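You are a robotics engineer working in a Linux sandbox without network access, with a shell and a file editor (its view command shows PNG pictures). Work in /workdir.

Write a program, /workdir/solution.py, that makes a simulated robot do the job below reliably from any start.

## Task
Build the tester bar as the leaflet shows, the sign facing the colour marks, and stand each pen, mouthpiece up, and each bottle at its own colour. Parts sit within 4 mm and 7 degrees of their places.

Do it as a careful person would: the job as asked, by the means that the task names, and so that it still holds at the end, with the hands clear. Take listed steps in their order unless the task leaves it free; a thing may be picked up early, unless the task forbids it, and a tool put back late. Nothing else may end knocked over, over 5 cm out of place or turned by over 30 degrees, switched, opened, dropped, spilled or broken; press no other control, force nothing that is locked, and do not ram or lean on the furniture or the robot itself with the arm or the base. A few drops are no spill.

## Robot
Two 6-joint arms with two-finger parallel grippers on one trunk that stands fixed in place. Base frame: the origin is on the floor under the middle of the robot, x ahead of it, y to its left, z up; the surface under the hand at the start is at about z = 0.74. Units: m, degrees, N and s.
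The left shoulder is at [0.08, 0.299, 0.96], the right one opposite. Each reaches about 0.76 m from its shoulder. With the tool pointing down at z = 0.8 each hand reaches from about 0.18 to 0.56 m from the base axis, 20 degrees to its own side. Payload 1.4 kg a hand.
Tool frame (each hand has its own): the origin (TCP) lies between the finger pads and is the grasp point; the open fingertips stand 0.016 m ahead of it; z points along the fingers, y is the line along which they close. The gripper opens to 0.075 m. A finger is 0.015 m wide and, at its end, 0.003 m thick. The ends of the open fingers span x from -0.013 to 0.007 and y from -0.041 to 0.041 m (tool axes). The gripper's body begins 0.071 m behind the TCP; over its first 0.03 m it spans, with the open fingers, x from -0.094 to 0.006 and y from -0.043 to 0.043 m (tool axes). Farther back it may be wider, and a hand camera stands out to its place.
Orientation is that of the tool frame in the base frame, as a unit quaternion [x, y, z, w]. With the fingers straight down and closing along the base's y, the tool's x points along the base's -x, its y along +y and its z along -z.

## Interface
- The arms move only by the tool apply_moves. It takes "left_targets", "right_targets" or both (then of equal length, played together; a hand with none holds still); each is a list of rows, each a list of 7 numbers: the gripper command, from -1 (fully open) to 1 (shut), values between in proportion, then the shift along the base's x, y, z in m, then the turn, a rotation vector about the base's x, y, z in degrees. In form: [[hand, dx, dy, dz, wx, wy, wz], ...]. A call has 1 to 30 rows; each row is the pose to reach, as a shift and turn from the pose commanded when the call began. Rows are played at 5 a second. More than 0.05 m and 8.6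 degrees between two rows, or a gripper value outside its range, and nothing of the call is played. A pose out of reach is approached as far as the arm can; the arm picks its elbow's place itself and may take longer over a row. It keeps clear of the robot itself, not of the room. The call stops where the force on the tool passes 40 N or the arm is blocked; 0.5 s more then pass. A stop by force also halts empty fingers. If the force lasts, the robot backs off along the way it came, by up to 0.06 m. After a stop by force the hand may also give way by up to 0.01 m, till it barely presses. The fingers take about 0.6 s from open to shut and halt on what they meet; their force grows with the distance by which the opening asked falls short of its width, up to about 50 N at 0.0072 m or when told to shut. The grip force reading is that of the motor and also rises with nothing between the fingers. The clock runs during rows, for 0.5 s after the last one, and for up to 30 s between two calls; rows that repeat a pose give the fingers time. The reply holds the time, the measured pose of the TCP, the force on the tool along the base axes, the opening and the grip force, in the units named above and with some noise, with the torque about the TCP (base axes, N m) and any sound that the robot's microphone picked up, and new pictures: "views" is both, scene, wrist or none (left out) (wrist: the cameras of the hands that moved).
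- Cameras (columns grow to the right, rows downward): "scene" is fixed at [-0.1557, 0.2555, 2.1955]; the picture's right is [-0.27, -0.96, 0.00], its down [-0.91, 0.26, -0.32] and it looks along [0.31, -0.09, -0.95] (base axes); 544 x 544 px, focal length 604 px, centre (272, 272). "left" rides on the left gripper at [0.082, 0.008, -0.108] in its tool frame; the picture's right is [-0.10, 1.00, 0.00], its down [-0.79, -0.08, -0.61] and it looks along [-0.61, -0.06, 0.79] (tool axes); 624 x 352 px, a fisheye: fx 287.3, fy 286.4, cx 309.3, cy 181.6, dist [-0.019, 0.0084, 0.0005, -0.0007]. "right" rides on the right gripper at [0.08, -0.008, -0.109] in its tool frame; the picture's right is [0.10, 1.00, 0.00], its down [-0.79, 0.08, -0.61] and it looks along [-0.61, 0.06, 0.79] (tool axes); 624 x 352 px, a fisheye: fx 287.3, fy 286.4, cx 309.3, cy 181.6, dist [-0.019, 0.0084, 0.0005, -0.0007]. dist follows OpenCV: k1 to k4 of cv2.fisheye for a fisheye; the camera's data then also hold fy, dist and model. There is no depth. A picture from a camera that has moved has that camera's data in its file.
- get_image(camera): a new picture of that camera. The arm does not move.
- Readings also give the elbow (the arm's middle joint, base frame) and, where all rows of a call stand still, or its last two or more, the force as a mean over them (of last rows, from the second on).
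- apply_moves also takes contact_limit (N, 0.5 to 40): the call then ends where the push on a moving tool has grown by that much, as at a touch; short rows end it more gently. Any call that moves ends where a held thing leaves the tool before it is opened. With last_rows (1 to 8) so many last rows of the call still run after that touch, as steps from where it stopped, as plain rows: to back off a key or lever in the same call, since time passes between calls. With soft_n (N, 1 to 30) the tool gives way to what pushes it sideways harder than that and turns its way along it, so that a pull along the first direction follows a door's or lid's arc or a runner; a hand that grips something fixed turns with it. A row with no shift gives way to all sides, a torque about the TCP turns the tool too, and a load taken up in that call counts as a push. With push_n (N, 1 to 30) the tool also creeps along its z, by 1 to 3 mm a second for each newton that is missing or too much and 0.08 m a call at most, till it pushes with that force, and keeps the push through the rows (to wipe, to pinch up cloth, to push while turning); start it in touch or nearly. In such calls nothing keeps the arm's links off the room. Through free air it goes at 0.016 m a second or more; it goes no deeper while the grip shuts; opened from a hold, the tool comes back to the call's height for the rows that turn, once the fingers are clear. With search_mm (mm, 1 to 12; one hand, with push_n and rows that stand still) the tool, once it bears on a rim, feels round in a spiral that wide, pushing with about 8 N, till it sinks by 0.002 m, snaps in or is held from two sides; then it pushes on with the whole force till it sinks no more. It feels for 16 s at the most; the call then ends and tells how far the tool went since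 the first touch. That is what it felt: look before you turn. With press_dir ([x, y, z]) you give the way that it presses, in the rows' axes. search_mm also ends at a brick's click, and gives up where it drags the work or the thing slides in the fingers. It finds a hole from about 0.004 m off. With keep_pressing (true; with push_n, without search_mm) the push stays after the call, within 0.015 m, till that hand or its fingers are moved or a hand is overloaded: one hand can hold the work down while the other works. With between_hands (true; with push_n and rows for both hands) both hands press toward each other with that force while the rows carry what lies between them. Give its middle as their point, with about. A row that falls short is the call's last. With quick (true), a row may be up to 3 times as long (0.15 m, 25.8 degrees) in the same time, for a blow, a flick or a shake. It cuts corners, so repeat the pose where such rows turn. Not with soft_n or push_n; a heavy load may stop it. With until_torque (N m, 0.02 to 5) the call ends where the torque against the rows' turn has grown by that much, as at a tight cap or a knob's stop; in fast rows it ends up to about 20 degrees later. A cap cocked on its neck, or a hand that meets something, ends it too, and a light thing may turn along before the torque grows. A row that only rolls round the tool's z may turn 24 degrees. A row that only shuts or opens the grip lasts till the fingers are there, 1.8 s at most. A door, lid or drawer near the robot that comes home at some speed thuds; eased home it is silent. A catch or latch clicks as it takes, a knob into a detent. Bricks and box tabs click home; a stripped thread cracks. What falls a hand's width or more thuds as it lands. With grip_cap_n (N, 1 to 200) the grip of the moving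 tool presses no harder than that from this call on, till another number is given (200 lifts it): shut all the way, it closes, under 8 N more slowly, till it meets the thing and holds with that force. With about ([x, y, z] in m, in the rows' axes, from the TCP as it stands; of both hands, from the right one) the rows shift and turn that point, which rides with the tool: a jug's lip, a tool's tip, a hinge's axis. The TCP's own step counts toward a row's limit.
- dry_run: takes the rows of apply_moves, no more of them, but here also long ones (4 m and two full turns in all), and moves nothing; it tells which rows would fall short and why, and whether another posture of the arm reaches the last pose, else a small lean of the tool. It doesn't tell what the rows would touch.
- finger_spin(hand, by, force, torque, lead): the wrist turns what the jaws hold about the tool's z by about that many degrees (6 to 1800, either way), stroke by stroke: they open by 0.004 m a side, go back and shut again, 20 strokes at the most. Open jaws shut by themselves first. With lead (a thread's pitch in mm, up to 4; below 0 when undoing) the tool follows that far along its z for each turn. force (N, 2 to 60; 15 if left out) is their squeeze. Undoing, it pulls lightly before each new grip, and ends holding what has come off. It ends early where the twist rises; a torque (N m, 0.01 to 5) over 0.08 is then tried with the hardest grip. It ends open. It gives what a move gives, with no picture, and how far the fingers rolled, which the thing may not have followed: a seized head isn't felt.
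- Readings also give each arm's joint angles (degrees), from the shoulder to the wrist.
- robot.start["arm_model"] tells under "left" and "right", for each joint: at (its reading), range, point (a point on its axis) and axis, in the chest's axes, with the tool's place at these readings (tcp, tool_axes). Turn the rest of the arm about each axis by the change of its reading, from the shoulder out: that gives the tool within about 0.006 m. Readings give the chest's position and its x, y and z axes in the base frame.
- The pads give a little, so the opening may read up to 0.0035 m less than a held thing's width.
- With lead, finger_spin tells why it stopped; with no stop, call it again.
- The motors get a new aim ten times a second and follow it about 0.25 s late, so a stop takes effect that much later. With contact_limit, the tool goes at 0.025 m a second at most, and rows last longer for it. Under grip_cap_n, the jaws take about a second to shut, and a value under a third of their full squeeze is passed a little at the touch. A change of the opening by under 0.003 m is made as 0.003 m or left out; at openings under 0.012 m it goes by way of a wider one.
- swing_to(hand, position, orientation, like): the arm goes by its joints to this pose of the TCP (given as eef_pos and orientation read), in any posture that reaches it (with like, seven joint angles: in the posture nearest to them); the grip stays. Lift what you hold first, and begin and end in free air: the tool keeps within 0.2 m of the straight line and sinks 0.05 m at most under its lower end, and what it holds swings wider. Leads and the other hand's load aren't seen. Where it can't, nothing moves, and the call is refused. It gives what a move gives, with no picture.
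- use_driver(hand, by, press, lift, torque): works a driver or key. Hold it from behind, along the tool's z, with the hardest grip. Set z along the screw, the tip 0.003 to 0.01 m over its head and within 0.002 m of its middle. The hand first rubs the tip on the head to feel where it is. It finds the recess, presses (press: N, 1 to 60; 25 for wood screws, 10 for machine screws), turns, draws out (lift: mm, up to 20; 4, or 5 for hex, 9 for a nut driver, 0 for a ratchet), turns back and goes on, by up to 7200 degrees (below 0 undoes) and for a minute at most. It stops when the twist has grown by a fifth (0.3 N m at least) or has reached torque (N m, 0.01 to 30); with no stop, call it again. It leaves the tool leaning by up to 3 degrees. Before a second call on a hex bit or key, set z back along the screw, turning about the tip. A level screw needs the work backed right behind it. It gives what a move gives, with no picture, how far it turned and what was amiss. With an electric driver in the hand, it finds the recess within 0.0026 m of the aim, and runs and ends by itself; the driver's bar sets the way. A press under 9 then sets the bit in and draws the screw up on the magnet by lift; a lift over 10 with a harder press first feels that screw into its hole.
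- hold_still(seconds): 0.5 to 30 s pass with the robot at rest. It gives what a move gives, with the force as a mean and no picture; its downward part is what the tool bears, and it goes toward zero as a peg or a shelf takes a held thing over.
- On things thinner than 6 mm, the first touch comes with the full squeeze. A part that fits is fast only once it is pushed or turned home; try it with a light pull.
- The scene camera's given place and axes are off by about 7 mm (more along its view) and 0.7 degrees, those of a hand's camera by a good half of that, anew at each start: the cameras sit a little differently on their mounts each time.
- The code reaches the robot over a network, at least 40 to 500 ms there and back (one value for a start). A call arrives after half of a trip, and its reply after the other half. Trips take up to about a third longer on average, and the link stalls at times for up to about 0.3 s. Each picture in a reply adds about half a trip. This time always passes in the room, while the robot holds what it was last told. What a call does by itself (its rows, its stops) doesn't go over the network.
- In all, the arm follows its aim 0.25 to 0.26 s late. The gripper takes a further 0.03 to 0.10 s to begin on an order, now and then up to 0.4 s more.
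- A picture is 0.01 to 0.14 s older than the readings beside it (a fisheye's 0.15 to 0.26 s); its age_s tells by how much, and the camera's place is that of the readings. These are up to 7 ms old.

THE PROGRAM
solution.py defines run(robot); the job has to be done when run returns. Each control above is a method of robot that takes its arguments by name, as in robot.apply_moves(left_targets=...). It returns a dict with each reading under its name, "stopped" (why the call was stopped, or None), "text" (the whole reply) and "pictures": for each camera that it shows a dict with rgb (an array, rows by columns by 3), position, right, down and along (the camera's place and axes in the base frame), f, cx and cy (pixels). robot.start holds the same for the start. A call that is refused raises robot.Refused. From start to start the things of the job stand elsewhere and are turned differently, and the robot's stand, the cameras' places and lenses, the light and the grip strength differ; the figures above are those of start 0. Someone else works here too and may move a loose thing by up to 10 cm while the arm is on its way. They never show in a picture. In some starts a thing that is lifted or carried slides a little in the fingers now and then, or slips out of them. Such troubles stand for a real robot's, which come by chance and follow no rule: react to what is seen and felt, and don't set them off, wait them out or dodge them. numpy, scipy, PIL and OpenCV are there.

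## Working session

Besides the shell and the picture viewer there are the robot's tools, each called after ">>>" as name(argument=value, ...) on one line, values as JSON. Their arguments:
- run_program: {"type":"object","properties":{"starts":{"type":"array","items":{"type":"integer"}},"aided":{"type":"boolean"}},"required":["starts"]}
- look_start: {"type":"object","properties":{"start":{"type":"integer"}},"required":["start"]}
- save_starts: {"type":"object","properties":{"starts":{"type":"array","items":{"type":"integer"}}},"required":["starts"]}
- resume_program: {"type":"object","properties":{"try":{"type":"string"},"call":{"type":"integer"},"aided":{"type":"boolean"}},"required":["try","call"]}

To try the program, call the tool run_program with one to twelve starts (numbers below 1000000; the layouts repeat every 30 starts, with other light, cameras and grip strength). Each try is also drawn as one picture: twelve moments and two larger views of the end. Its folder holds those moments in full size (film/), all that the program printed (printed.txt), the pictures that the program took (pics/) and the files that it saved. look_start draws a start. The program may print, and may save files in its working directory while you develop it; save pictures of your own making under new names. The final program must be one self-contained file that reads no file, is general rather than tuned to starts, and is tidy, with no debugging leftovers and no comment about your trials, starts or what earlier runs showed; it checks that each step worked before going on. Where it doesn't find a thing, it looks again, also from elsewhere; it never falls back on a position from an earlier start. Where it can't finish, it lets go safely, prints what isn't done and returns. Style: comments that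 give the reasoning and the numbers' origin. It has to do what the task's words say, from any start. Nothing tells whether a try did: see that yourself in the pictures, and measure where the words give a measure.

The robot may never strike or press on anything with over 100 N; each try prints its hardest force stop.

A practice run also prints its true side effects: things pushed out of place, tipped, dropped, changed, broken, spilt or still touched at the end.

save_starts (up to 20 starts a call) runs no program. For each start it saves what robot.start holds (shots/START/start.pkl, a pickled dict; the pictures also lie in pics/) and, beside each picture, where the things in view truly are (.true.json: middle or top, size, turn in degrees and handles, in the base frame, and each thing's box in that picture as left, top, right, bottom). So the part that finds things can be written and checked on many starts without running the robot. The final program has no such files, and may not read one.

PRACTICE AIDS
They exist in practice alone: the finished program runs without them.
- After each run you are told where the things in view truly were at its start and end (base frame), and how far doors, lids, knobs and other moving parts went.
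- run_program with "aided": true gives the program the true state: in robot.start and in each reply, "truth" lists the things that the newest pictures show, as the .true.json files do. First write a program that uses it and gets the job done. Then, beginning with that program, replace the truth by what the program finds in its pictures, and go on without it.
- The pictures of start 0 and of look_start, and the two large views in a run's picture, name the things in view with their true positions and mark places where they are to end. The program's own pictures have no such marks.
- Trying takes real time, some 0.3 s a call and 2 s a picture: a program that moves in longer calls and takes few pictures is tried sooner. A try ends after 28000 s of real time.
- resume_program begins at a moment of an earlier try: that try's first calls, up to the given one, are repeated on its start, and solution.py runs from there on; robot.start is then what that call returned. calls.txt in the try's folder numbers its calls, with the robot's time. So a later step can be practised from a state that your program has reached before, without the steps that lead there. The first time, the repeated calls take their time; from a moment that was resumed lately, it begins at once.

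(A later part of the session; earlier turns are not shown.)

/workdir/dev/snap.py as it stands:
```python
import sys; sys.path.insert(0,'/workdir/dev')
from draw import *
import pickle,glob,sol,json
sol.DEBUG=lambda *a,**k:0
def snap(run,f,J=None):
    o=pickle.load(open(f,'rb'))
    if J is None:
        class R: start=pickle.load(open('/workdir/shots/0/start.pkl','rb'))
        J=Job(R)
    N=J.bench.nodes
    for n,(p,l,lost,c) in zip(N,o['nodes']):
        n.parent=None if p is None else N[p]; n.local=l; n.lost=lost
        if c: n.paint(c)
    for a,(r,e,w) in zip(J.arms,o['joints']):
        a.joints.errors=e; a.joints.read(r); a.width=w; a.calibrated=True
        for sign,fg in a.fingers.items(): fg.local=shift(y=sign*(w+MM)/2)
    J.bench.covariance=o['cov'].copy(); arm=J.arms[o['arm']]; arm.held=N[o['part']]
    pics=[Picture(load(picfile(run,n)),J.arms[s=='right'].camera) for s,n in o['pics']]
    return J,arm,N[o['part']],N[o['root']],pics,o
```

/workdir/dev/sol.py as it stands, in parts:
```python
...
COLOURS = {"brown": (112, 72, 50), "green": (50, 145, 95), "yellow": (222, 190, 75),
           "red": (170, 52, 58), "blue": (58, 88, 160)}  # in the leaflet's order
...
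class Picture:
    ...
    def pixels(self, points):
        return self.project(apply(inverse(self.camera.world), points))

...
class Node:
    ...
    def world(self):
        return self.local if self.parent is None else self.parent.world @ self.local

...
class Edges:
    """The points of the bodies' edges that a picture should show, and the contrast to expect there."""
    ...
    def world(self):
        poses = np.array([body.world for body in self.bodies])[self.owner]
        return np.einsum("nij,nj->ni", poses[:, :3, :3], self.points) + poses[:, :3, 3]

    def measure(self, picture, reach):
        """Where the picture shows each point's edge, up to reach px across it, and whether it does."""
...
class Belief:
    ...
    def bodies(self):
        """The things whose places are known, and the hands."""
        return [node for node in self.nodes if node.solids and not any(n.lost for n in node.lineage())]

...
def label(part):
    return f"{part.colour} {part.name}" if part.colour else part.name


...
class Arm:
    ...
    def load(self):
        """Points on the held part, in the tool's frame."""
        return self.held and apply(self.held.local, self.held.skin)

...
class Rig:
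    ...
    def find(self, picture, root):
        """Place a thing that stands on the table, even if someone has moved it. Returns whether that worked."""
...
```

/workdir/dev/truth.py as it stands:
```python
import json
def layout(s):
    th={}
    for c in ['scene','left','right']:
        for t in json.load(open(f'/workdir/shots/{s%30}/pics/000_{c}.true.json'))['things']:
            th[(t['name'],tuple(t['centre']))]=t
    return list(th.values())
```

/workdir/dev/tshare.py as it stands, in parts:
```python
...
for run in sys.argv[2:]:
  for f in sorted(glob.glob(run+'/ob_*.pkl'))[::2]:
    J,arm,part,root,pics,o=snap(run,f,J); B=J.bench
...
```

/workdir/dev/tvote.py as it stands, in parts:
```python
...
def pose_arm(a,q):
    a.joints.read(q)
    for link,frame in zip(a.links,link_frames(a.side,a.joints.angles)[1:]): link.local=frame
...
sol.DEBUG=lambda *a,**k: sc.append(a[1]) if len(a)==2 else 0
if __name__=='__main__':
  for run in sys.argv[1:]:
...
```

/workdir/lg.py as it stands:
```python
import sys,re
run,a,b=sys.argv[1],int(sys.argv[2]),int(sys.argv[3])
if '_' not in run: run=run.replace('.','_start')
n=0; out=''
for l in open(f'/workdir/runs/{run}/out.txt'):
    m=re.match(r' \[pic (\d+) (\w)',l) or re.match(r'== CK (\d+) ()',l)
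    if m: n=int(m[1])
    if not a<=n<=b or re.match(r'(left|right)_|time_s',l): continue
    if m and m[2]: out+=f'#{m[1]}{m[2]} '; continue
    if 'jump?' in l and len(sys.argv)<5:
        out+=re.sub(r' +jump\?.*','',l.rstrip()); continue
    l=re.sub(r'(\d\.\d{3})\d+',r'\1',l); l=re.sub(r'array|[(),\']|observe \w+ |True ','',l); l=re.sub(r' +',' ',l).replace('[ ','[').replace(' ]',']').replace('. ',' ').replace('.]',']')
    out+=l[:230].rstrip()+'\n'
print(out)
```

>>> run_program(starts=[26,27,28,29,30,31,14,16,17,21,23,24], aided=true)

```text
start 26: the program ran to its end; ended at 1022 s after 491 calls; force stops 0; side effects: none; picture: runs/019_start26/film.png
truly, at the start (base frame, m): tester bar base middle [0.384, 0.114, 0.751], turned 63.0 degrees; side panel middle [0.442, 0.375, 0.79], turned -91.0 degrees; side panel middle [0.441, 0.315, 0.79], turned -91.0 degrees; pen shelf middle [0.269, 0.402, 0.757], turned -100.0 degrees; sign middle [0.563, 0.364, 0.79], turned -85.0 degrees; brown tester pen middle [0.592, -0.184, 0.81], turned 104.0 degrees; tobacco tester bottle middle [0.357, -0.176, 0.771], turned -73.0 degrees; green tester pen middle [0.559, -0.053, 0.81], turned 104.0 degrees; menthol tester bottle middle [0.291, -0.076, 0.771], turned -28.0 degrees; yellow tester pen middle [0.603, -0.227, 0.81], turned 104.0 degrees; vanilla tester bottle middle [0.493, -0.096, 0.771], turned -81.0 degrees; red tester pen middle [0.57, -0.097, 0.81], turned 104.0 degrees; cherry tester bottle middle [0.297, -0.227, 0.771], turned 80.0 degrees; blue tester pen middle [0.581, -0.14, 0.81], turned 104.0 degrees; blueberry tester bottle middle [0.426, -0.173, 0.771], turned -66.0 degrees; panel block middle [0.442, 0.345, 0.749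], turned -91.0 degrees
truly, at the end (base frame, m): tester bar base middle [0.362, 0.132, 0.751], turned -35.0 degrees; side panel middle [0.282, 0.213, 0.791], turned -35.0 degrees; side panel middle [0.466, 0.085, 0.791], turned -35.0 degrees; pen shelf middle [0.367, 0.14, 0.812], turned 145.0 degrees; sign middle [0.387, 0.167, 0.845], turned -35.0 degrees; brown tester pen middle [0.302, 0.185, 0.82], turned 157.0 degrees; tobacco tester bottle middle [0.278, 0.151, 0.782], turned -30.0 degrees; green tester pen middle [0.334, 0.162, 0.819], turned 157.0 degrees; menthol tester bottle middle [0.311, 0.129, 0.782], turned -33.0 degrees; yellow tester pen middle [0.367, 0.141, 0.819], turned 157.0 degrees; vanilla tester bottle middle [0.344, 0.106, 0.782], turned -52.0 degrees; red tester pen middle [0.4, 0.118, 0.819], turned 157.0 degrees; cherry tester bottle middle [0.377, 0.083, 0.782], turned 76.0 degrees; blue tester pen middle [0.433, 0.093, 0.819], turned 157.0 degrees; blueberry tester bottle middle [0.408, 0.059, 0.782], turned -34.0 degrees; shelf rest middle [0.269, 0.402, 0.747], turned -100.0 degrees

start 27: the program ran to its end; ended at 1139 s after 571 calls; force stops 0; side effects: none; picture: runs/019_start27/film.png
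truly, at the start (base frame, m): tester bar base middle [0.52, 0.153, 0.751], turned 175.0 degrees; side panel middle [0.507, 0.475, 0.79], turned -95.0 degrees; side panel middle [0.501, 0.415, 0.79], turned -95.0 degrees; pen shelf middle [0.374, 0.424, 0.757], turned -88.0 degrees; sign middle [0.654, 0.466, 0.79], turned -74.0 degrees; brown tester pen middle [0.601, -0.164, 0.81], turned 98.0 degrees; tobacco tester bottle middle [0.427, -0.181, 0.771], turned -66.0 degrees; green tester pen middle [0.582, -0.03, 0.81], turned 98.0 degrees; menthol tester bottle middle [0.362, 0.018, 0.771], turned -77.0 degrees; yellow tester pen middle [0.608, -0.208, 0.81], turned 98.0 degrees; vanilla tester bottle middle [0.478, -0.031, 0.771], turned 48.0 degrees; red tester pen middle [0.589, -0.075, 0.81], turned 98.0 degrees; cherry tester bottle middle [0.412, -0.028, 0.771], turned -166.0 degrees; blue tester pen middle [0.595, -0.119, 0.81], turned 98.0 degrees; blueberry tester bottle middle [0.409, -0.13, 0.771], turned -147.0 degrees; shelf rest middle [0.374, 0.424, 0.747], turned -88.0 degrees
truly, at the end (base frame, m): tester bar base middle [0.385, 0.152, 0.751], turned -43.0 degrees; side panel middle [0.318, 0.244, 0.791], turned -43.0 degrees; side panel middle [0.482, 0.092, 0.791], turned -43.0 degrees; pen shelf middle [0.393, 0.159, 0.812], turned 137.0 degrees; sign middle [0.415, 0.184, 0.845], turned -43.0 degrees; brown tester pen middle [0.333, 0.213, 0.819], turned 149.0 degrees; tobacco tester bottle middle [0.305, 0.183, 0.782], turned -43.0 degrees; green tester pen middle [0.363, 0.186, 0.819], turned 149.0 degrees; menthol tester bottle middle [0.334, 0.156, 0.782], turned -77.0 degrees; yellow tester pen middle [0.392, 0.158, 0.819],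 turned 137.0 degrees; vanilla tester bottle middle [0.364, 0.129, 0.782], turned 61.0 degrees; red tester pen middle [0.421, 0.132, 0.819], turned 149.0 degrees; cherry tester bottle middle [0.393, 0.101, 0.782], turned -155.0 degrees; blue tester pen middle [0.451, 0.105, 0.819], turned 149.0 degrees; blueberry tester bottle middle [0.422, 0.074, 0.782], turned -123.0 degrees; shelf rest middle [0.374, 0.424, 0.747], turned -88.0 degrees

start 28: the program ran to its end; ended at 1011 s after 583 calls; force stops 0; side effects: none; picture: runs/019_start28/film.png
truly, at the start (base frame, m): tester bar base middle [0.36, 0.051, 0.751], turned -130.0 degrees; side panel middle [0.383, 0.36, 0.79], turned -92.0 degrees; side panel middle [0.38, 0.3, 0.79], turned -92.0 degrees; pen shelf middle [0.282, 0.363, 0.757], turned -80.0 degrees; sign middle [0.487, 0.375, 0.79], turned -89.0 degrees; brown tester pen middle [0.513, -0.299, 0.81], turned 70.0 degrees; tobacco tester bottle middle [0.308, -0.364, 0.771], turned -169.0 degrees; green tester pen middle [0.559, -0.172, 0.81], turned 70.0 degrees; menthol tester bottle middle [0.397, -0.12, 0.771], turned 7.0 degrees; yellow tester pen middle [0.497, -0.342, 0.81], turned 70.0 degrees; vanilla tester bottle middle [0.354, -0.166, 0.771], turned -89.0 degrees; red tester pen middle [0.543, -0.215, 0.81], turned 70.0 degrees; cherry tester bottle middle [0.213, -0.254, 0.771], turned -169.0 degrees; blue tester pen middle [0.528, -0.257, 0.81], turned 70.0 degrees; blueberry tester bottle middle [0.279, -0.125, 0.771], turned -117.0 degrees; pen block middle [0.528, -0.257, 0.754], turned -110.0 degrees
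truly, at the end (base frame, m): tester bar base middle [0.359, 0.072, 0.751], turned -40.0 degrees; side panel middle [0.288, 0.162, 0.791], turned -40.0 degrees; side panel middle [0.459, 0.017, 0.791], turned -40.0 degrees; pen shelf middle [0.366, 0.08, 0.812], turned 140.0 degrees; sign middle [0.387, 0.106, 0.845], turned -40.0 degrees; brown tester pen middle [0.304, 0.131, 0.819], turned 141.0 degrees; tobacco tester bottle middle [0.277, 0.099, 0.782], turned -60.0 degrees; green tester pen middle [0.335, 0.105, 0.82], turned 151.0 degrees; menthol tester bottle middle [0.308, 0.073, 0.782], turned 32.0 degrees; yellow tester pen middle [0.366, 0.08, 0.819], turned 127.0 degrees; vanilla tester bottle middle [0.339, 0.048, 0.782], turned -63.0 degrees; red tester pen middle [0.396, 0.054, 0.819], turned 151.0 degrees; cherry tester bottle middle [0.369, 0.022, 0.782], turned -178.0 degrees; blue tester pen middle [0.426, 0.029, 0.819], turned 151.0 degrees; blueberry tester bottle middle [0.399, -0.005, 0.782], turned -138.0 degrees; shelf rest middle [0.282, 0.363, 0.747], turned -80.0 degrees

start 29: the program ran to its end; ended at 934 s after 503 calls; force stops 0; side effects: none; picture: runs/019_start29/film.png
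truly, at the start (base frame, m): tester bar base middle [0.423, 0.081, 0.751], turned 30.0 degrees; side panel middle [0.42, 0.462, 0.79], turned -100.0 degrees; side panel middle [0.41, 0.403, 0.79], turned -100.0 degrees; pen shelf middle [0.302, 0.375, 0.757], turned -85.0 degrees; sign middle [0.513, 0.357, 0.79], turned -98.0 degrees; brown tester pen middle [0.541, -0.272, 0.81], turned 83.0 degrees; tobacco tester bottle middle [0.416, -0.396, 0.771], turned -165.0 degrees; green tester pen middle [0.557, -0.138, 0.81], turned 83.0 degrees; menthol tester bottle middle [0.315, -0.146, 0.771], turned 112.0 degrees; yellow tester pen middle [0.535, -0.317, 0.81], turned 83.0 degrees; vanilla tester bottle middle [0.361, -0.141, 0.771], turned 119.0 degrees; red tester pen middle [0.551, -0.183, 0.81], turned 83.0 degrees; cherry tester bottle middle [0.377, -0.278, 0.771], turned -53.0 degrees; blue tester pen middle [0.546, -0.227, 0.81], turned 83.0 degrees; blueberry tester bottle middle [0.329, -0.198, 0.771], turned -150.0 degrees; shelf rest middle [0.302, 0.375, 0.747], turned -85.0 degrees
truly, at the end (base frame, m): tester bar base middle [0.331, 0.098, 0.751], turned -31.0 degrees; side panel middle [0.246, 0.174, 0.791], turned -31.0 degrees; side panel middle [0.439, 0.06, 0.791], turned -31.0 degrees; pen shelf middle [0.336, 0.107, 0.812], turned 150.0 degrees; sign middle [0.354, 0.136, 0.845], turned -31.0 degrees; brown tester pen middle [0.268, 0.147, 0.819], turned 161.0 degrees; tobacco tester bottle middle [0.246, 0.111, 0.782], turned -83.0 degrees; green tester pen middle [0.301, 0.126, 0.819], turned 161.0 degrees; menthol tester bottle middle [0.281, 0.091, 0.782], turned 124.0 degrees; yellow tester pen middle [0.336, 0.107, 0.819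], turned 149.0 degrees; vanilla tester bottle middle [0.315, 0.07, 0.782], turned 154.0 degrees; red tester pen middle [0.371, 0.086, 0.819], turned 161.0 degrees; cherry tester bottle middle [0.349, 0.05, 0.782], turned 8.0 degrees; blue tester pen middle [0.405, 0.067, 0.819], turned 161.0 degrees; blueberry tester bottle middle [0.384, 0.03, 0.782], turned -139.0 degrees; shelf rest middle [0.302, 0.375, 0.747], turned -85.0 degrees

start 30: the program ran to its end; ended at 1126 s after 578 calls; force stops 0; side effects: none; picture: runs/019_start30/film.png
truly, at the start (base frame, m): tester bar base middle [0.404, 0.26, 0.751], turned 83.0 degrees; side panel middle [0.409, 0.627, 0.79], turned -111.0 degrees; side panel middle [0.388, 0.571, 0.79], turned -111.0 degrees; pen shelf middle [0.272, 0.552, 0.757], turned -106.0 degrees; sign middle [0.515, 0.489, 0.79], turned -82.0 degrees; brown tester pen middle [0.501, -0.111, 0.81], turned 83.0 degrees; tobacco tester bottle middle [0.356, -0.126, 0.771], turned -65.0 degrees; green tester pen middle [0.518, 0.023, 0.81], turned 83.0 degrees; menthol tester bottle middle [0.282, 0.06, 0.771], turned -105.0 degrees; yellow tester pen middle [0.495, -0.156, 0.81], turned 83.0 degrees; vanilla tester bottle middle [0.473, 0.094, 0.771], turned -2.0 degrees; red tester pen middle [0.512, -0.022, 0.81], turned 83.0 degrees; cherry tester bottle middle [0.246, -0.088, 0.771], turned -165.0 degrees; blue tester pen middle [0.506, -0.066, 0.81], turned 83.0 degrees; blueberry tester bottle middle [0.4, -0.011, 0.771], turned 156.0 degrees; shelf rest middle [0.272, 0.552, 0.747], turned -106.0 degrees
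truly, at the end (base frame, m): tester bar base middle [0.427, 0.227, 0.751], turned -107.0 degrees; side panel middle [0.482, 0.327, 0.791], turned -107.0 degrees; side panel middle [0.415, 0.113, 0.791], turned -107.0 degrees; pen shelf middle [0.437, 0.224, 0.812], turned -107.0 degrees; sign middle [0.469, 0.213, 0.845], turned -107.0 degrees; brown tester pen middle [0.461, 0.3, 0.819], turned 109.0 degrees; tobacco tester bottle middle [0.42, 0.313, 0.782], turned -20.0 degrees; green tester pen middle [0.449, 0.262, 0.819], turned 122.0 degrees; menthol tester bottle middle [0.409, 0.275, 0.782], turned -64.0 degrees; yellow tester pen middle [0.437, 0.224, 0.82], turned 107.0 degrees; vanilla tester bottle middle [0.397, 0.236, 0.782], turned 75.0 degrees; red tester pen middle [0.425, 0.186, 0.819], turned 122.0 degrees; cherry tester bottle middle [0.384, 0.198, 0.782], turned -100.0 degrees; blue tester pen middle [0.413, 0.148, 0.819], turned 108.0 degrees; blueberry tester bottle middle [0.373, 0.159, 0.782], turned 174.0 degrees; shelf rest middle [0.272, 0.552, 0.747], turned -106.0 degrees

start 31: the program ran to its end; ended at 1044 s after 564 calls; force stops 0; side effects: none; picture: runs/019_start31/film.png
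truly, at the start (base frame, m): tester bar base middle [0.424, 0.047, 0.751], turned 43.0 degrees; side panel middle [0.462, 0.378, 0.79], turned -99.0 degrees; side panel middle [0.453, 0.319, 0.79], turned -99.0 degrees; pen shelf middle [0.349, 0.32, 0.757], turned -90.0 degrees; sign middle [0.603, 0.213, 0.79], turned -93.0 degrees; brown tester pen middle [0.608, -0.236, 0.81], turned 84.0 degrees; tobacco tester bottle middle [0.393, -0.21, 0.771], turned 88.0 degrees; green tester pen middle [0.623, -0.102, 0.81], turned 84.0 degrees; menthol tester bottle middle [0.273, -0.176, 0.771], turned -102.0 degrees; yellow tester pen middle [0.603, -0.281, 0.81], turned 84.0 degrees; vanilla tester bottle middle [0.409, -0.126, 0.771], turned 70.0 degrees; red tester pen middle [0.618, -0.147, 0.81], turned 84.0 degrees; cherry tester bottle middle [0.435, -0.239, 0.771], turned -2.0 degrees; blue tester pen middle [0.613, -0.191, 0.81], turned 84.0 degrees; blueberry tester bottle middle [0.5, -0.262, 0.771], turned -4.0 degrees; shelf rest middle [0.349, 0.32, 0.747], turned -90.0 degrees
truly, at the end (base frame, m): tester bar base middle [0.348, 0.08, 0.751], turned -24.0 degrees; side panel middle [0.254, 0.145, 0.791], turned -24.0 degrees; side panel middle [0.459, 0.055, 0.791], turned -24.0 degrees; pen shelf middle [0.352, 0.089, 0.812], turned 156.0 degrees; sign middle [0.366, 0.12, 0.845], turned -24.0 degrees; brown tester pen middle [0.278, 0.121, 0.819], turned 168.0 degrees; tobacco tester bottle middle [0.262, 0.083, 0.782], turned 142.0 degrees; green tester pen middle [0.315, 0.105, 0.819], turned 155.0 degrees; menthol tester bottle middle [0.298, 0.067, 0.782], turned -109.0 degrees; yellow tester pen middle [0.352, 0.088, 0.819], turned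 144.0 degrees; vanilla tester bottle middle [0.335, 0.051, 0.782], turned 112.0 degrees; red tester pen middle [0.388, 0.072, 0.819], turned 168.0 degrees; cherry tester bottle middle [0.372, 0.034, 0.782], turned 52.0 degrees; blue tester pen middle [0.424, 0.056, 0.819], turned 169.0 degrees; blueberry tester bottle middle [0.407, 0.017, 0.782], turned 62.0 degrees; shelf rest middle [0.349, 0.32, 0.747], turned -90.0 degrees

start 14: the program ran to its end; ended at 1003 s after 534 calls; force stops 0; side effects: none; picture: runs/019_start14/film.png
truly, at the start (base frame, m): tester bar base middle [0.376, 0.156, 0.751], turned 99.0 degrees; side panel middle [0.42, 0.498, 0.79], turned -85.0 degrees; side panel middle [0.424, 0.439, 0.79], turned -85.0 degrees; pen shelf middle [0.271, 0.474, 0.757], turned -72.0 degrees; sign middle [0.565, 0.481, 0.79], turned -86.0 degrees; brown tester pen middle [0.55, -0.132, 0.81], turned 110.0 degrees; tobacco tester bottle middle [0.441, -0.278, 0.771], turned 86.0 degrees; green tester pen middle [0.503, -0.006, 0.81], turned 110.0 degrees; menthol tester bottle middle [0.315, -0.077, 0.771], turned 30.0 degrees; yellow tester pen middle [0.565, -0.175, 0.81], turned 110.0 degrees; vanilla tester bottle middle [0.377, -0.051, 0.771], turned 152.0 degrees; red tester pen middle [0.519, -0.048, 0.81], turned 110.0 degrees; cherry tester bottle middle [0.308, -0.141, 0.771], turned 11.0 degrees; blue tester pen middle [0.534, -0.09, 0.81], turned 110.0 degrees; blueberry tester bottle middle [0.383, -0.176, 0.771], turned -25.0 degrees; pen block middle [0.534, -0.09, 0.754], turned -70.0 degrees
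truly, at the end (base frame, m): tester bar base middle [0.379, 0.156, 0.751], turned -28.0 degrees; side panel middle [0.29, 0.227, 0.791], turned -28.0 degrees; side panel middle [0.488, 0.124, 0.791], turned -27.0 degrees; pen shelf middle [0.383, 0.165, 0.812], turned 152.0 degrees; sign middle [0.4, 0.195, 0.845], turned -28.0 degrees; brown tester pen middle [0.312, 0.202, 0.819], turned 165.0 degrees; tobacco tester bottle middle [0.293, 0.165, 0.782], turned 148.0 degrees; green tester pen middle [0.348, 0.183, 0.819], turned 165.0 degrees; menthol tester bottle middle [0.329, 0.147, 0.782], turned 34.0 degrees; yellow tester pen middle [0.383, 0.165, 0.819], turned 153.0 degrees; vanilla tester bottle middle [0.365, 0.128, 0.782], turned 177.0 degrees; red tester pen middle [0.418, 0.146, 0.819], turned 164.0 degrees; cherry tester bottle middle [0.399, 0.109, 0.782], turned 15.0 degrees; blue tester pen middle [0.454, 0.127, 0.819], turned 165.0 degrees; blueberry tester bottle middle [0.435, 0.091, 0.782], turned 14.0 degrees; shelf rest middle [0.271, 0.474, 0.747], turned -72.0 degrees

start 16: the program ran to its end; ended at 2393 s after 749 calls; force stops 0; side effects: none; picture: runs/019_start16/film.png
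truly, at the start (base frame, m): tester bar base middle [0.394, 0.285, 0.751], turned -5.0 degrees; side panel middle [0.405, 0.53, 0.79], turned -62.0 degrees; side panel middle [0.434, 0.477, 0.79], turned -62.0 degrees; pen shelf middle [0.271, 0.538, 0.757], turned -107.0 degrees; sign middle [0.526, 0.536, 0.79], turned -87.0 degrees; brown tester pen middle [0.576, -0.092, 0.81], turned 115.0 degrees; tobacco tester bottle middle [0.357, -0.178, 0.771], turned 72.0 degrees; green tester pen middle [0.518, 0.03, 0.81], turned 115.0 degrees; menthol tester bottle middle [0.379, 0.018, 0.771], turned 158.0 degrees; yellow tester pen middle [0.595, -0.132, 0.81], turned 115.0 degrees; vanilla tester bottle middle [0.394, 0.119, 0.771], turned 61.0 degrees; red tester pen middle [0.538, -0.01, 0.81], turned 115.0 degrees; cherry tester bottle middle [0.256, 0.005, 0.771], turned -131.0 degrees; blue tester pen middle [0.557, -0.051, 0.81], turned 115.0 degrees; blueberry tester bottle middle [0.447, -0.028, 0.771], turned -77.0 degrees; panel block middle [0.419, 0.503, 0.749], turned -62.0 degrees
truly, at the end (base frame, m): tester bar base middle [0.364, 0.175, 0.751], turned -32.0 degrees; side panel middle [0.281, 0.254, 0.791], turned -32.0 degrees; side panel middle [0.47, 0.133, 0.791], turned -32.0 degrees; pen shelf middle [0.369, 0.184, 0.812], turned 148.0 degrees; sign middle [0.387, 0.212, 0.845], turned -32.0 degrees; brown tester pen middle [0.301, 0.227, 0.819], turned 159.0 degrees; tobacco tester bottle middle [0.278, 0.191, 0.782], turned 106.0 degrees; green tester pen middle [0.335, 0.206, 0.819], turned 159.0 degrees; menthol tester bottle middle [0.313, 0.17, 0.782], turned 169.0 degrees; yellow tester pen middle [0.369, 0.183, 0.819],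 turned 159.0 degrees; vanilla tester bottle middle [0.346, 0.148, 0.782], turned 48.0 degrees; red tester pen middle [0.402, 0.162, 0.819], turned 159.0 degrees; cherry tester bottle middle [0.38, 0.126, 0.782], turned -145.0 degrees; blue tester pen middle [0.436, 0.14, 0.819], turned 160.0 degrees; blueberry tester bottle middle [0.414, 0.105, 0.782], turned -54.0 degrees; shelf rest middle [0.271, 0.538, 0.747], turned -107.0 degrees

start 17: the program ran to its end; ended at 1039 s after 527 calls; force stops 0; side effects: none; picture: runs/019_start17/film.png
truly, at the start (base frame, m): tester bar base middle [0.388, 0.11, 0.751], turned 105.0 degrees; side panel middle [0.473, 0.395, 0.79], turned -91.0 degrees; side panel middle [0.472, 0.335, 0.79], turned -91.0 degrees; pen shelf middle [0.38, 0.505, 0.757], turned -93.0 degrees; sign middle [0.588, 0.468, 0.79], turned -81.0 degrees; brown tester pen middle [0.579, -0.222, 0.81], turned 84.0 degrees; tobacco tester bottle middle [0.411, -0.278, 0.771], turned -18.0 degrees; green tester pen middle [0.594, -0.088, 0.81], turned 84.0 degrees; menthol tester bottle middle [0.284, -0.082, 0.771], turned 23.0 degrees; yellow tester pen middle [0.574, -0.267, 0.81], turned 84.0 degrees; vanilla tester bottle middle [0.613, 0.027, 0.771], turned 173.0 degrees; red tester pen middle [0.589, -0.133, 0.81], turned 84.0 degrees; cherry tester bottle middle [0.394, -0.143, 0.771], turned -75.0 degrees; blue tester pen middle [0.584, -0.177, 0.81], turned 84.0 degrees; blueberry tester bottle middle [0.507, -0.069, 0.771], turned -3.0 degrees; panel block middle [0.472, 0.365, 0.749], turned -91.0 degrees
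truly, at the end (base frame, m): tester bar base middle [0.38, 0.137, 0.751], turned -38.0 degrees; side panel middle [0.304, 0.223, 0.791], turned -38.0 degrees; side panel middle [0.482, 0.086, 0.791], turned -37.0 degrees; pen shelf middle [0.385, 0.145, 0.812], turned 142.0 degrees; sign middle [0.407, 0.172, 0.845], turned -38.0 degrees; brown tester pen middle [0.322, 0.193, 0.819], turned 155.0 degrees; tobacco tester bottle middle [0.296, 0.16, 0.782], turned 44.0 degrees; green tester pen middle [0.353, 0.169, 0.819], turned 154.0 degrees; menthol tester bottle middle [0.328, 0.135, 0.782], turned 4.0 degrees; yellow tester pen middle [0.385, 0.145, 0.819], turned 130.0 degrees; vanilla tester bottle middle [0.36, 0.111, 0.782], turned -171.0 degrees; red tester pen middle [0.417, 0.12, 0.819], turned 154.0 degrees; cherry tester bottle middle [0.391, 0.087, 0.782], turned -46.0 degrees; blue tester pen middle [0.448, 0.096, 0.819], turned 154.0 degrees; blueberry tester bottle middle [0.424, 0.063, 0.782], turned 26.0 degrees; panel block middle [0.472, 0.368, 0.749], turned -91.0 degrees

start 21: the program ran to its end; ended at 57 s after 7 calls; force stops 0; side effects: none; picture: runs/019_start21/film.png
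truly, at the start (base frame, m): tester bar base middle [0.499, 0.22, 0.751], turned -135.0 degrees; side panel middle [0.514, 0.471, 0.79], turned -94.0 degrees; side panel middle [0.51, 0.411, 0.79], turned -94.0 degrees; pen shelf middle [0.374, 0.536, 0.757], turned -78.0 degrees; sign middle [0.64, 0.539, 0.79], turned -94.0 degrees; brown tester pen middle [0.639, -0.124, 0.81], turned 78.0 degrees; tobacco tester bottle middle [0.519, -0.118, 0.771], turned -64.0 degrees; green tester pen middle [0.668, 0.008, 0.81], turned 78.0 degrees; menthol tester bottle middle [0.404, 0.037, 0.771], turned 56.0 degrees; yellow tester pen middle [0.63, -0.168, 0.81], turned 78.0 degrees; vanilla tester bottle middle [0.485, 0.047, 0.771], turned 16.0 degrees; red tester pen middle [0.658, -0.036, 0.81], turned 78.0 degrees; cherry tester bottle middle [0.407, -0.144, 0.771], turned -145.0 degrees; blue tester pen middle [0.649, -0.08, 0.81], turned 78.0 degrees; blueberry tester bottle middle [0.445, -0.03, 0.771], turned -3.0 degrees; panel block middle [0.512, 0.441, 0.749], turned -94.0 degrees
truly, at the end (base frame, m): tester bar base middle [0.499, 0.22, 0.751], turned -135.0 degrees; side panel middle [0.514, 0.471, 0.79], turned -94.0 degrees; side panel middle [0.51, 0.411, 0.79], turned -94.0 degrees; pen shelf middle [0.374, 0.536, 0.757], turned -78.0 degrees; sign middle [0.64, 0.539, 0.79], turned -94.0 degrees; brown tester pen middle [0.639, -0.124, 0.81], turned 78.0 degrees; tobacco tester bottle middle [0.519, -0.118, 0.771], turned -64.0 degrees; green tester pen middle [0.668, 0.008, 0.81], turned 78.0 degrees; menthol tester bottle middle [0.404, 0.037, 0.771], turned 56.0 degrees; yellow tester pen middle [0.63, -0.168, 0.81], turned 78.0 degrees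; vanilla tester bottle middle [0.485, 0.047, 0.771], turned 16.0 degrees; red tester pen middle [0.658, -0.036, 0.81], turned 78.0 degrees; cherry tester bottle middle [0.407, -0.144, 0.771], turned -145.0 degrees; blue tester pen middle [0.649, -0.08, 0.81], turned 78.0 degrees; blueberry tester bottle middle [0.445, -0.03, 0.771], turned -3.0 degrees; shelf rest middle [0.374, 0.536, 0.747], turned -78.0 degrees

start 23: the program ran to its end; ended at 972 s after 488 calls; force stops 0; side effects: none; picture: runs/019_start23/film.png
truly, at the start (base frame, m): tester bar base middle [0.462, 0.143, 0.751], turned 12.0 degrees; side panel middle [0.423, 0.522, 0.79], turned -106.0 degrees; side panel middle [0.406, 0.464, 0.79], turned -106.0 degrees; pen shelf middle [0.258, 0.47, 0.757], turned -82.0 degrees; sign middle [0.55, 0.394, 0.79], turned -76.0 degrees; brown tester pen middle [0.549, -0.138, 0.81], turned 95.0 degrees; tobacco tester bottle middle [0.356, -0.284, 0.771], turned -7.0 degrees; green tester pen middle [0.538, -0.003, 0.81], turned 95.0 degrees; menthol tester bottle middle [0.327, -0.057, 0.771], turned 101.0 degrees; yellow tester pen middle [0.553, -0.183, 0.81], turned 95.0 degrees; vanilla tester bottle middle [0.274, 0.068, 0.771], turned -158.0 degrees; red tester pen middle [0.542, -0.048, 0.81], turned 95.0 degrees; cherry tester bottle middle [0.345, -0.201, 0.771], turned -155.0 degrees; blue tester pen middle [0.546, -0.093, 0.81], turned 95.0 degrees; blueberry tester bottle middle [0.448, -0.104, 0.771], turned 3.0 degrees; shelf rest middle [0.258, 0.47, 0.747], turned -82.0 degrees
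truly, at the end (base frame, m): tester bar base middle [0.371, 0.13, 0.751], turned -32.0 degrees; side panel middle [0.288, 0.208, 0.791], turned -32.0 degrees; side panel middle [0.478, 0.089, 0.791], turned -32.0 degrees; pen shelf middle [0.377, 0.139, 0.812], turned 148.0 degrees; sign middle [0.395, 0.167, 0.845], turned -32.0 degrees; brown tester pen middle [0.309, 0.18, 0.819], turned 150.0 degrees; tobacco tester bottle middle [0.287, 0.146, 0.782], turned 14.0 degrees; green tester pen middle [0.342, 0.159, 0.819], turned 159.0 degrees; menthol tester bottle middle [0.32, 0.124, 0.782], turned 109.0 degrees; yellow tester pen middle [0.377, 0.14, 0.819], turned 136.0 degrees; vanilla tester bottle middle [0.355, 0.103, 0.782], turned -172.0 degrees; red tester pen middle [0.41, 0.118, 0.819], turned 160.0 degrees; cherry tester bottle middle [0.388, 0.082, 0.782], turned -134.0 degrees; blue tester pen middle [0.444, 0.096, 0.819], turned 160.0 degrees; blueberry tester bottle middle [0.423, 0.06, 0.782], turned 36.0 degrees; shelf rest middle [0.258, 0.47, 0.747], turned -82.0 degrees

start 24: the program ran to its end; ended at 2365 s after 665 calls; force stops 0; side effects: none; picture: runs/019_start24/film.png
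truly, at the start (base frame, m): tester bar base middle [0.445, 0.255, 0.751], turned 7.0 degrees; side panel middle [0.413, 0.44, 0.79], turned -94.0 degrees; side panel middle [0.409, 0.38, 0.79], turned -94.0 degrees; pen shelf middle [0.28, 0.508, 0.757], turned -106.0 degrees; sign middle [0.577, 0.501, 0.79], turned -88.0 degrees; brown tester pen middle [0.6, -0.1, 0.81], turned 102.0 degrees; tobacco tester bottle middle [0.389, -0.137, 0.771], turned 64.0 degrees; green tester pen middle [0.572, 0.032, 0.81], turned 102.0 degrees; menthol tester bottle middle [0.382, 0.078, 0.771], turned 1.0 degrees; yellow tester pen middle [0.609, -0.144, 0.81], turned 102.0 degrees; vanilla tester bottle middle [0.402, 0.014, 0.771], turned -149.0 degrees; red tester pen middle [0.582, -0.012, 0.81], turned 102.0 degrees; cherry tester bottle middle [0.236, -0.134, 0.771], turned 136.0 degrees; blue tester pen middle [0.591, -0.056, 0.81], turned 102.0 degrees; blueberry tester bottle middle [0.283, -0.06, 0.771], turned -9.0 degrees; panel block middle [0.411, 0.41, 0.749], turned -94.0 degrees
truly, at the end (base frame, m): tester bar base middle [0.395, 0.21, 0.751], turned -29.0 degrees; side panel middle [0.308, 0.285, 0.791], turned -29.0 degrees; side panel middle [0.503, 0.175, 0.791], turned -29.0 degrees; pen shelf middle [0.399, 0.219, 0.812], turned 151.0 degrees; sign middle [0.416, 0.249, 0.845], turned -29.0 degrees; brown tester pen middle [0.33, 0.258, 0.819], turned 163.0 degrees; tobacco tester bottle middle [0.309, 0.221, 0.782], turned 101.0 degrees; green tester pen middle [0.364, 0.239, 0.819], turned -161.0 degrees; menthol tester bottle middle [0.344, 0.202, 0.782], turned 15.0 degrees; yellow tester pen middle [0.399, 0.219, 0.819], turned 151.0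 degrees; vanilla tester bottle middle [0.379, 0.182, 0.782], turned -137.0 degrees; red tester pen middle [0.434, 0.2, 0.819], turned 162.0 degrees; cherry tester bottle middle [0.414, 0.163, 0.782], turned 101.0 degrees; blue tester pen middle [0.469, 0.18, 0.819], turned 156.0 degrees; blueberry tester bottle middle [0.448, 0.143, 0.782], turned -7.0 degrees; panel block middle [0.41, 0.409, 0.749], turned -95.0 degrees
```

```bash
cd /workdir; cat runs/019_start21/out.txt | tail -30; cat > ev.sh <<'E'
#!/bin/bash
# troubles of a batch
for d in runs/$1_start*; do echo "== $d $(grep -c . $d/out.txt) $(grep -E '^DONE|^wall' $d/out.txt | tr '\n' ' ') $(grep '== CK' $d/out.txt | tail -1)"; awk '/^ \[pic|^== CK/{n=$2; if($1=="==")n=$3} /^(the |a |no |not |there |something|Traceback|   STOP|   SHORT)/{print "   " n ": " substr($0,1,150)}' $d/out.txt; done
E
chmod +x ev.sh; ./ev.sh 019
```

```text
calibrate left [0.91, 0.75] [ 0.9 -1.7 -2.  -0.2  0.1 -0.2]
calibrate right [0.8, 0.95] [-0.1 -2.5  0.3  0.   0.1 -0.1]
 [pic 3 scene t=14]
leaflet 0.5; base 0.64; panel block 0.91; shelf rest 0.66; sign block 0.85; pen block 0.55; yellow 0.87; red 0.87; blue 0.87; green 0.85; brown 0.89;  [pic 5 right t=50]
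   moved? pen block 0.84 0.82 (0.04545222767121699, 0.011283643655215829)
unseen ['brown bottle', 'yellow bottle', 'blue bottle']
   SHORT 6 row 6 (row 6: joint 4 at its end (1 is at the shoulder); short by 0.018 m and 5.0 degrees)
Traceback (most recent call last):
  File "/workdir/dev/devrun.py", line 70, in whole
    else: J.survey()
          ~~~~~~~~^^
  File "/workdir/dev/sol.py", line 1829, in survey
    picture, seen = self.overview(side, yaw, doubtful)
                    ~~~~~~~~~~~~~^^^^^^^^^^^^^^^^^^^^^
  File "/workdir/dev/sol.py", line 1853, in overview
    self.travel(arm, arm.solve(hand(apply(flat(*shoulder(side)[:2], yaw), (0.23, 0, 1.04)), yaw, 5)))
    ~~~~~~~~~~~^^^^^^^^^^^^^^^^^^^^^^^^^^^^^^^^^^^^^^^^^^^^^^^^^^^^^^^^^^^^^^^^^^^^^^^^^^^^^^^^^^^^^^
  File "/workdir/dev/sol.py", line 1270, in travel
    arm.follow(way)
    ~~~~~~~~~~^^^^^
  File "/workdir/dev/sol.py", line 1127, in follow
    self.send(aims, pace)
    ~~~~~~~~~^^^^^^^^^^^^
  File "/workdir/dev/sol.py", line 1104, in send
    raise Trouble(f"the {self.side} arm stopped: {reply['stopped'] or 'a row fell short'}")
sol.Trouble: the right arm stopped: a row fell short
== CK 7 end cpu 65
wall 372
== runs/019_start14 474 DONE 14 True wall 2083  == CK 534 end cpu 309
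== runs/019_start16 589 DONE 13 False wall 5702  == CK 749 end cpu 2887
   579: the yellow bottle does not sit in its place
   591: the right arm stopped: a row fell short
   603:    SHORT 604 row 18 (row 18: joint 4 at its end (1 is at the shoulder); short by 0.004 m and 1.0 degrees)
   603: the right arm stopped: a row fell short
   616: the right arm stopped: a row fell short
   628:    SHORT 629 row 18 (row 18: joint 4 at its end (1 is at the shoulder); short by 0.005 m and 1.0 degrees)
   628: the right arm stopped: a row fell short
   641: the right arm stopped: a row fell short
   654: the right arm stopped: a row fell short
   668: the right arm stopped: a row fell short
   689: the left arm stopped: a row fell short
   701:    SHORT 702 row 16 (row 16: joint 4 at its end (1 is at the shoulder); short by 0.005 m and 1.0 degrees)
   701: the right arm stopped: a row fell short
   722: the left arm stopped: a row fell short
   744: the left arm stopped: a row fell short
   747: not done: yellow bottle
== runs/019_start17 438 DONE 14 True wall 2017  == CK 527 end cpu 267
== runs/019_start21 28 wall 372  == CK 7 end cpu 65
   3:    SHORT 6 row 6 (row 6: joint 4 at its end (1 is at the shoulder); short by 0.018 m and 5.0 degrees)
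   3: Traceback (most recent call last):
== runs/019_start23 429 DONE 14 True wall 1926  == CK 488 end cpu 239
== runs/019_start24 546 DONE 13 False wall 6027  == CK 665 end cpu 3393
   208: something holds the right hand back
   562: the yellow bottle does not sit in its place
   657: there is no free spot for the yellow bottle
   658: there is no free spot for the yellow bottle
   659: there is no free spot for the yellow bottle
   660: there is no free spot for the yellow bottle
   661: there is no free spot for the yellow bottle
   662: there is no free spot for the yellow bottle
   663: not done: yellow bottle
== runs/019_start26 444 DONE 14 True wall 2006  == CK 491 end cpu 241
== runs/019_start27 468 DONE 14 True wall 2184  == CK 571 end cpu 244
== runs/019_start28 472 DONE 14 True wall 2030  == CK 583 end cpu 239
   175: the sign block has moved
== runs/019_start29 442 DONE 14 True wall 1939  == CK 503 end cpu 251
   10: the base has moved
   30: the panel block has moved
== runs/019_start30 472 DONE 14 True wall 2188  == CK 578 end cpu 273
   22: the base has moved
   466: something holds the left hand back
   475: the base has moved
   476: no hand can get a hold of the base
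== runs/019_start31 498 DONE 14 True wall 2170  == CK 564 end cpu 304
```

```bash
cd /workdir; python3 lg.py 019.16 555 600 x; python3 lg.py 019.24 540 580 x
```

```text
#555r obs base 0.75 jump? brown bottle 0.8 0.78 [0 2 0 3 0 0]
 jump? brown bottle 0.73 0.73 [0 -1 1 1 0 0]
 [0.8 0.73] [0 -1.2 11.9] [-0.2 0.2] -0.1 T [-1 0 13] 2
 creep 10 [[0.2 1.0 0.1]]
 press 10 [[-0.7 -0.4 -5.1]]
 push [[0.4 -0.5 -1.0]]
#560l #561r obs base 0.75 jump? brown bottle 0.65 0.64 [0 -4 1 -2 0 0]
 [0.89 0.65] [-0 0.4 -0.3] [-0.3 -0.1] -0.0 T [-1 1 1] 2
#564l placed 0.9 [0 0.2 -0.1] [0.1 -0.9] 0.0 T [-1 0 0] 0
== CK 564 next inspect cpu 274
#567l inspect [0.82 nan 0.71 0.86 0.83 0.84 0.89 0.87 0.72 0.97 0.65 0.5 0.66 0.69]
#570r inspect [0.85 0.9 0.74 0.77 0.84 0.88 0.84 0.85 0.78 0.81 0.65 0.52 0.71 0.87]
#572r  jump? yellow bottle 0.52 0.52 [0 0 1 0 0 0]
placed 0.52 [-0.3 -1 -0] [-0.1 -0.5] -0.2 T [-1 0 0] 0
#574r  jump? yellow bottle 0.51 0.57 [-1 0 0 -1 1 0]
placed 0.51 [-0.3 -0.9 -0] [-0.2 -0.4] -0.2 T [-1 0 0] 0
#577l  jump? yellow bottle 0.53 0.61 [0 0 -1 1 0 0]
placed 0.53 [-0.2 -0.9 0] [-0.1 -0.5] -0.2 T [-1 0 0] 0
#579l  jump? yellow bottle 0.39 0.39 [0 0 0 0 0 0]
placed 0.39 [-0.2 -0.9 0] [-0.1 -0.4] -0.2 T [-1 0 0] 0
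the yellow bottle does not sit in its place
== CK 580 next yellow bottle cpu 292
#583s yellow 0.46; [pic 585 left t=1221]
#587l #589l #591r yellow 0.43; SHORT 592 row 3 row 3: joint 4 at its end 1 is at the shoulder; short by 0.02 m and 5.0 degrees
the right arm stopped: a row fell short
== CK 594 next yellow bottle cpu 530
#597s yellow 0.48; [pic 599 right t=1328]

#542l #543r obs base 0.85 jump? brown bottle 0.63 0.67 [0 -3 1 -1 0 0]
 [0.97 0.63] [0.4 0.3 0.2] [-0.1 0.1] -0.1 T [0 2 1] 2
#546l placed 0.88 [0 -0.3 0.2] [-0.4 -0.7] 0.0 T [-1 0 0] 0
== CK 546 next inspect cpu 276
#549l inspect [0.86 nan 0.78 0.91 0.74 0.75 0.83 0.82 0.6 0.83 0.65 0.39 0.88 0.55]
#552r inspect [0.87 0.91 0.84 0.75 0.88 0.8 0.87 0.89 0.75 0.9 0.67 0.45 0.76 0.99]
#554r  jump? yellow bottle 0.5 0.48 [1 0 1 0 0 0]
placed 0.5 [-0.2 -0.9 0.2] [-0.7 -1.3] -0.5 T [0 0 0] 0
#556r  jump? yellow bottle 0.51 0.52 [0 -1 1 -1 1 0]
placed 0.51 [-0.2 -1 0.2] [-0.5 -0.9] -0.4 T [0 0 0] 0
#560l  jump? yellow bottle 0.36 0.36 [-1 1 1 2 1 0]
placed 0.36 [-0.2 -1 0.2] [-0.5 -0.9] -0.4 T [0 0 0] 0
#562l  jump? yellow bottle 0.47 0.45 [-1 -1 2 0 0 0]
placed 0.47 [-0.2 -0.9 0.2] [-0.5 -0.9] -0.4 T [0 0 0] 0
the yellow bottle does not sit in its place
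== CK 563 next yellow bottle cpu 288
#567s yellow 0.64; [pic 569 left t=1087]
#571l #573l #575r yellow 0.36; [pic 577 right t=1142]
yellow 0.26; [pic 579 left t=1176]
yellow 0.35; [pic 581 left t=1209]
yellow 0.42; [pic 583 right t=1242]
yellow 0.35; [pic 585 right t=1275]
yellow 0.36; [pic 587 left t=1307]
yellow 0.22; [pic 589 left t=1340]
yellow 0.26; not found: yellow bottle
```

```bash
cd /workdir; python3 - <<'E'
import cv2,numpy as np
ims=[]
for f in ['019_start16/o572','019_start16/o579','019_start24/o554','019_start24/o560']:
    im=cv2.imread(f'runs/{f}.jpg'); ims.append(im[:,150:786])
cv2.imwrite('/tmp/a.png',np.vstack([np.hstack(ims[:2]),np.hstack(ims[2:])]))
E
```

```text
(no output)
```

View /tmp/a.png

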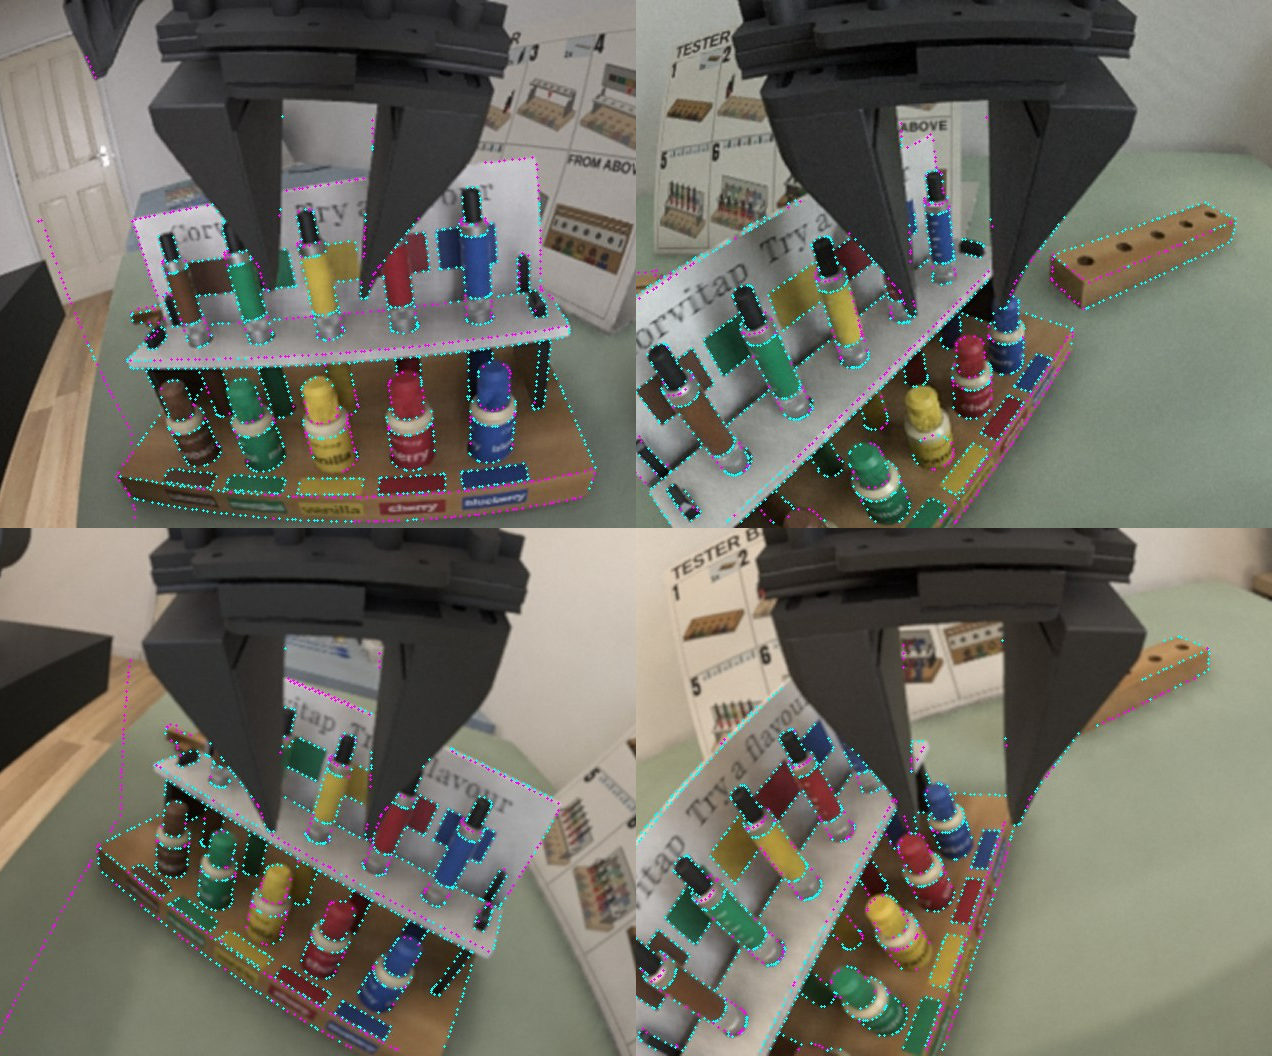

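```bash
cd /workdir; cat > dev/tbot.py <<'E'
from snap import *
from tvote import pose_arm
import collections
sol.DEBUG=lambda *a,**k:0
def pics_of(runs,want):
    for run in runs:
        for f in sorted(glob.glob(run+'/ob_*.pkl')):
            o=pickle.load(open(f,'rb'))
            if not want(o): continue
            J,arm,part,root,pics,o=snap(run,f)
            for a in J.arms: pose_arm(a,a.joints.readings)
            yield J,arm,part,root,pics,f
if __name__=='__main__':
    S=collections.defaultdict(lambda:np.zeros(2)); SH=collections.defaultdict(list); k=0
    for run in sys.argv[1:]:
        fs=sorted(glob.glob(run+'/ob_*.pkl'))
        J,arm,part,root,pics,o=snap(run,fs[-1])
        for a in J.arms: pose_arm(a,a.joints.readings)
        B=J.bench
        for p in pics:
            J.find(p,root)
            for b in B.bottles+B.pens:
                if b is part: continue
                e=Edges(p,B.bodies(),[b])
                if len(e.owner)<12: continue
                t,f=e.measure(p,1.5); ok=f&(abs(((t-p.pixels(e.world()))*e.across).sum(1))<1)
                SH[label(b)].append(round(float(ok@e.worth/e.worth.sum()),2))
                if b.name=='bottle':
                  for z,o_,w in zip(e.points[:,2]*1000,ok,e.worth):
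                    key=min((.5,3.5,36,39.5,43,59,61.5),key=lambda h:abs(h-z)); key=key if abs(key-z)<.01 else ('body' if z<36 else 'sh' if z<43 else 'cap')
                    S[b.colour,key]+=(o_*w,w)
    for c in COLOURS: print(c,{k[1]:(round(v[0]/v[1],2),int(v[1])) for k,v in S.items() if k[0]==c})
    for k,v in SH.items(): print(k,np.percentile(v,[0,10,50]).round(2),len(v))
E
sed -i 's/^np.set_printoptions(precision=1.*/np.set_printoptions(precision=2,suppress=True,linewidth=170,legacy="1.25")/' dev/tscene.py; cd dev;  OMP_NUM_THREADS=1 python3 tbot.py ../runs/019_start{14,16,17,23,24,26,27,28,29,30,31}; cd ..; grep -h -A60 "^plan yellow bottle" runs/019_start*/out.txt | grep -m 30 "^placed" | awk '{printf "%s ", $2}'
```

```text
brown {}
green {'body': (0.62, 223), 36: (0.96, 257), 'sh': (0.78, 57), 39.5: (0.94, 17), 59: (0.93, 16), 'cap': (0.96, 124), 43: (0.11, 83), 61.5: (0.63, 21)}
yellow {'body': (0.44, 99), 36: (0.87, 192), 39.5: (0.95, 25), 'sh': (0.87, 71), 43: (0.05, 77), 'cap': (0.86, 155), 61.5: (0.91, 33), 59: (0.88, 8)}
red {'body': (0.64, 222), 36: (0.91, 173), 39.5: (0.96, 15), 'sh': (0.81, 59), 43: (0.12, 73), 61.5: (0.91, 23), 'cap': (0.96, 187), 59: (0.33, 3)}
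blue {'body': (0.9, 216), 36: (0.97, 166), 'sh': (0.88, 41), 43: (0.24, 63), 61.5: (0.88, 25), 'cap': (0.97, 173), 59: (0.92, 12), 39.5: (0.86, 7)}
brown pen [0.45 0.6  0.9 ] 21
green bottle [0.64 0.66 0.76] 12
yellow bottle [0.58 0.61 0.71] 12
red bottle [0.7  0.7  0.77] 12
blue bottle [0.81 0.82 0.88] 12
green pen [0.43 0.86 0.93] 13
red pen [0.87 0.87 0.94] 12
blue pen [0.85 0.91 0.96] 12
yellow pen [0.72 0.78 0.94] 12
0.78 0.85 0.51 0.59 0.67 0.72 0.65 0.61 0.8 0.67 0.64 0.81 0.61 0.89 0.66 0.88 0.53 0.55 0.71 0.92 0.53 0.61 0.9 0.63 0.84 
```

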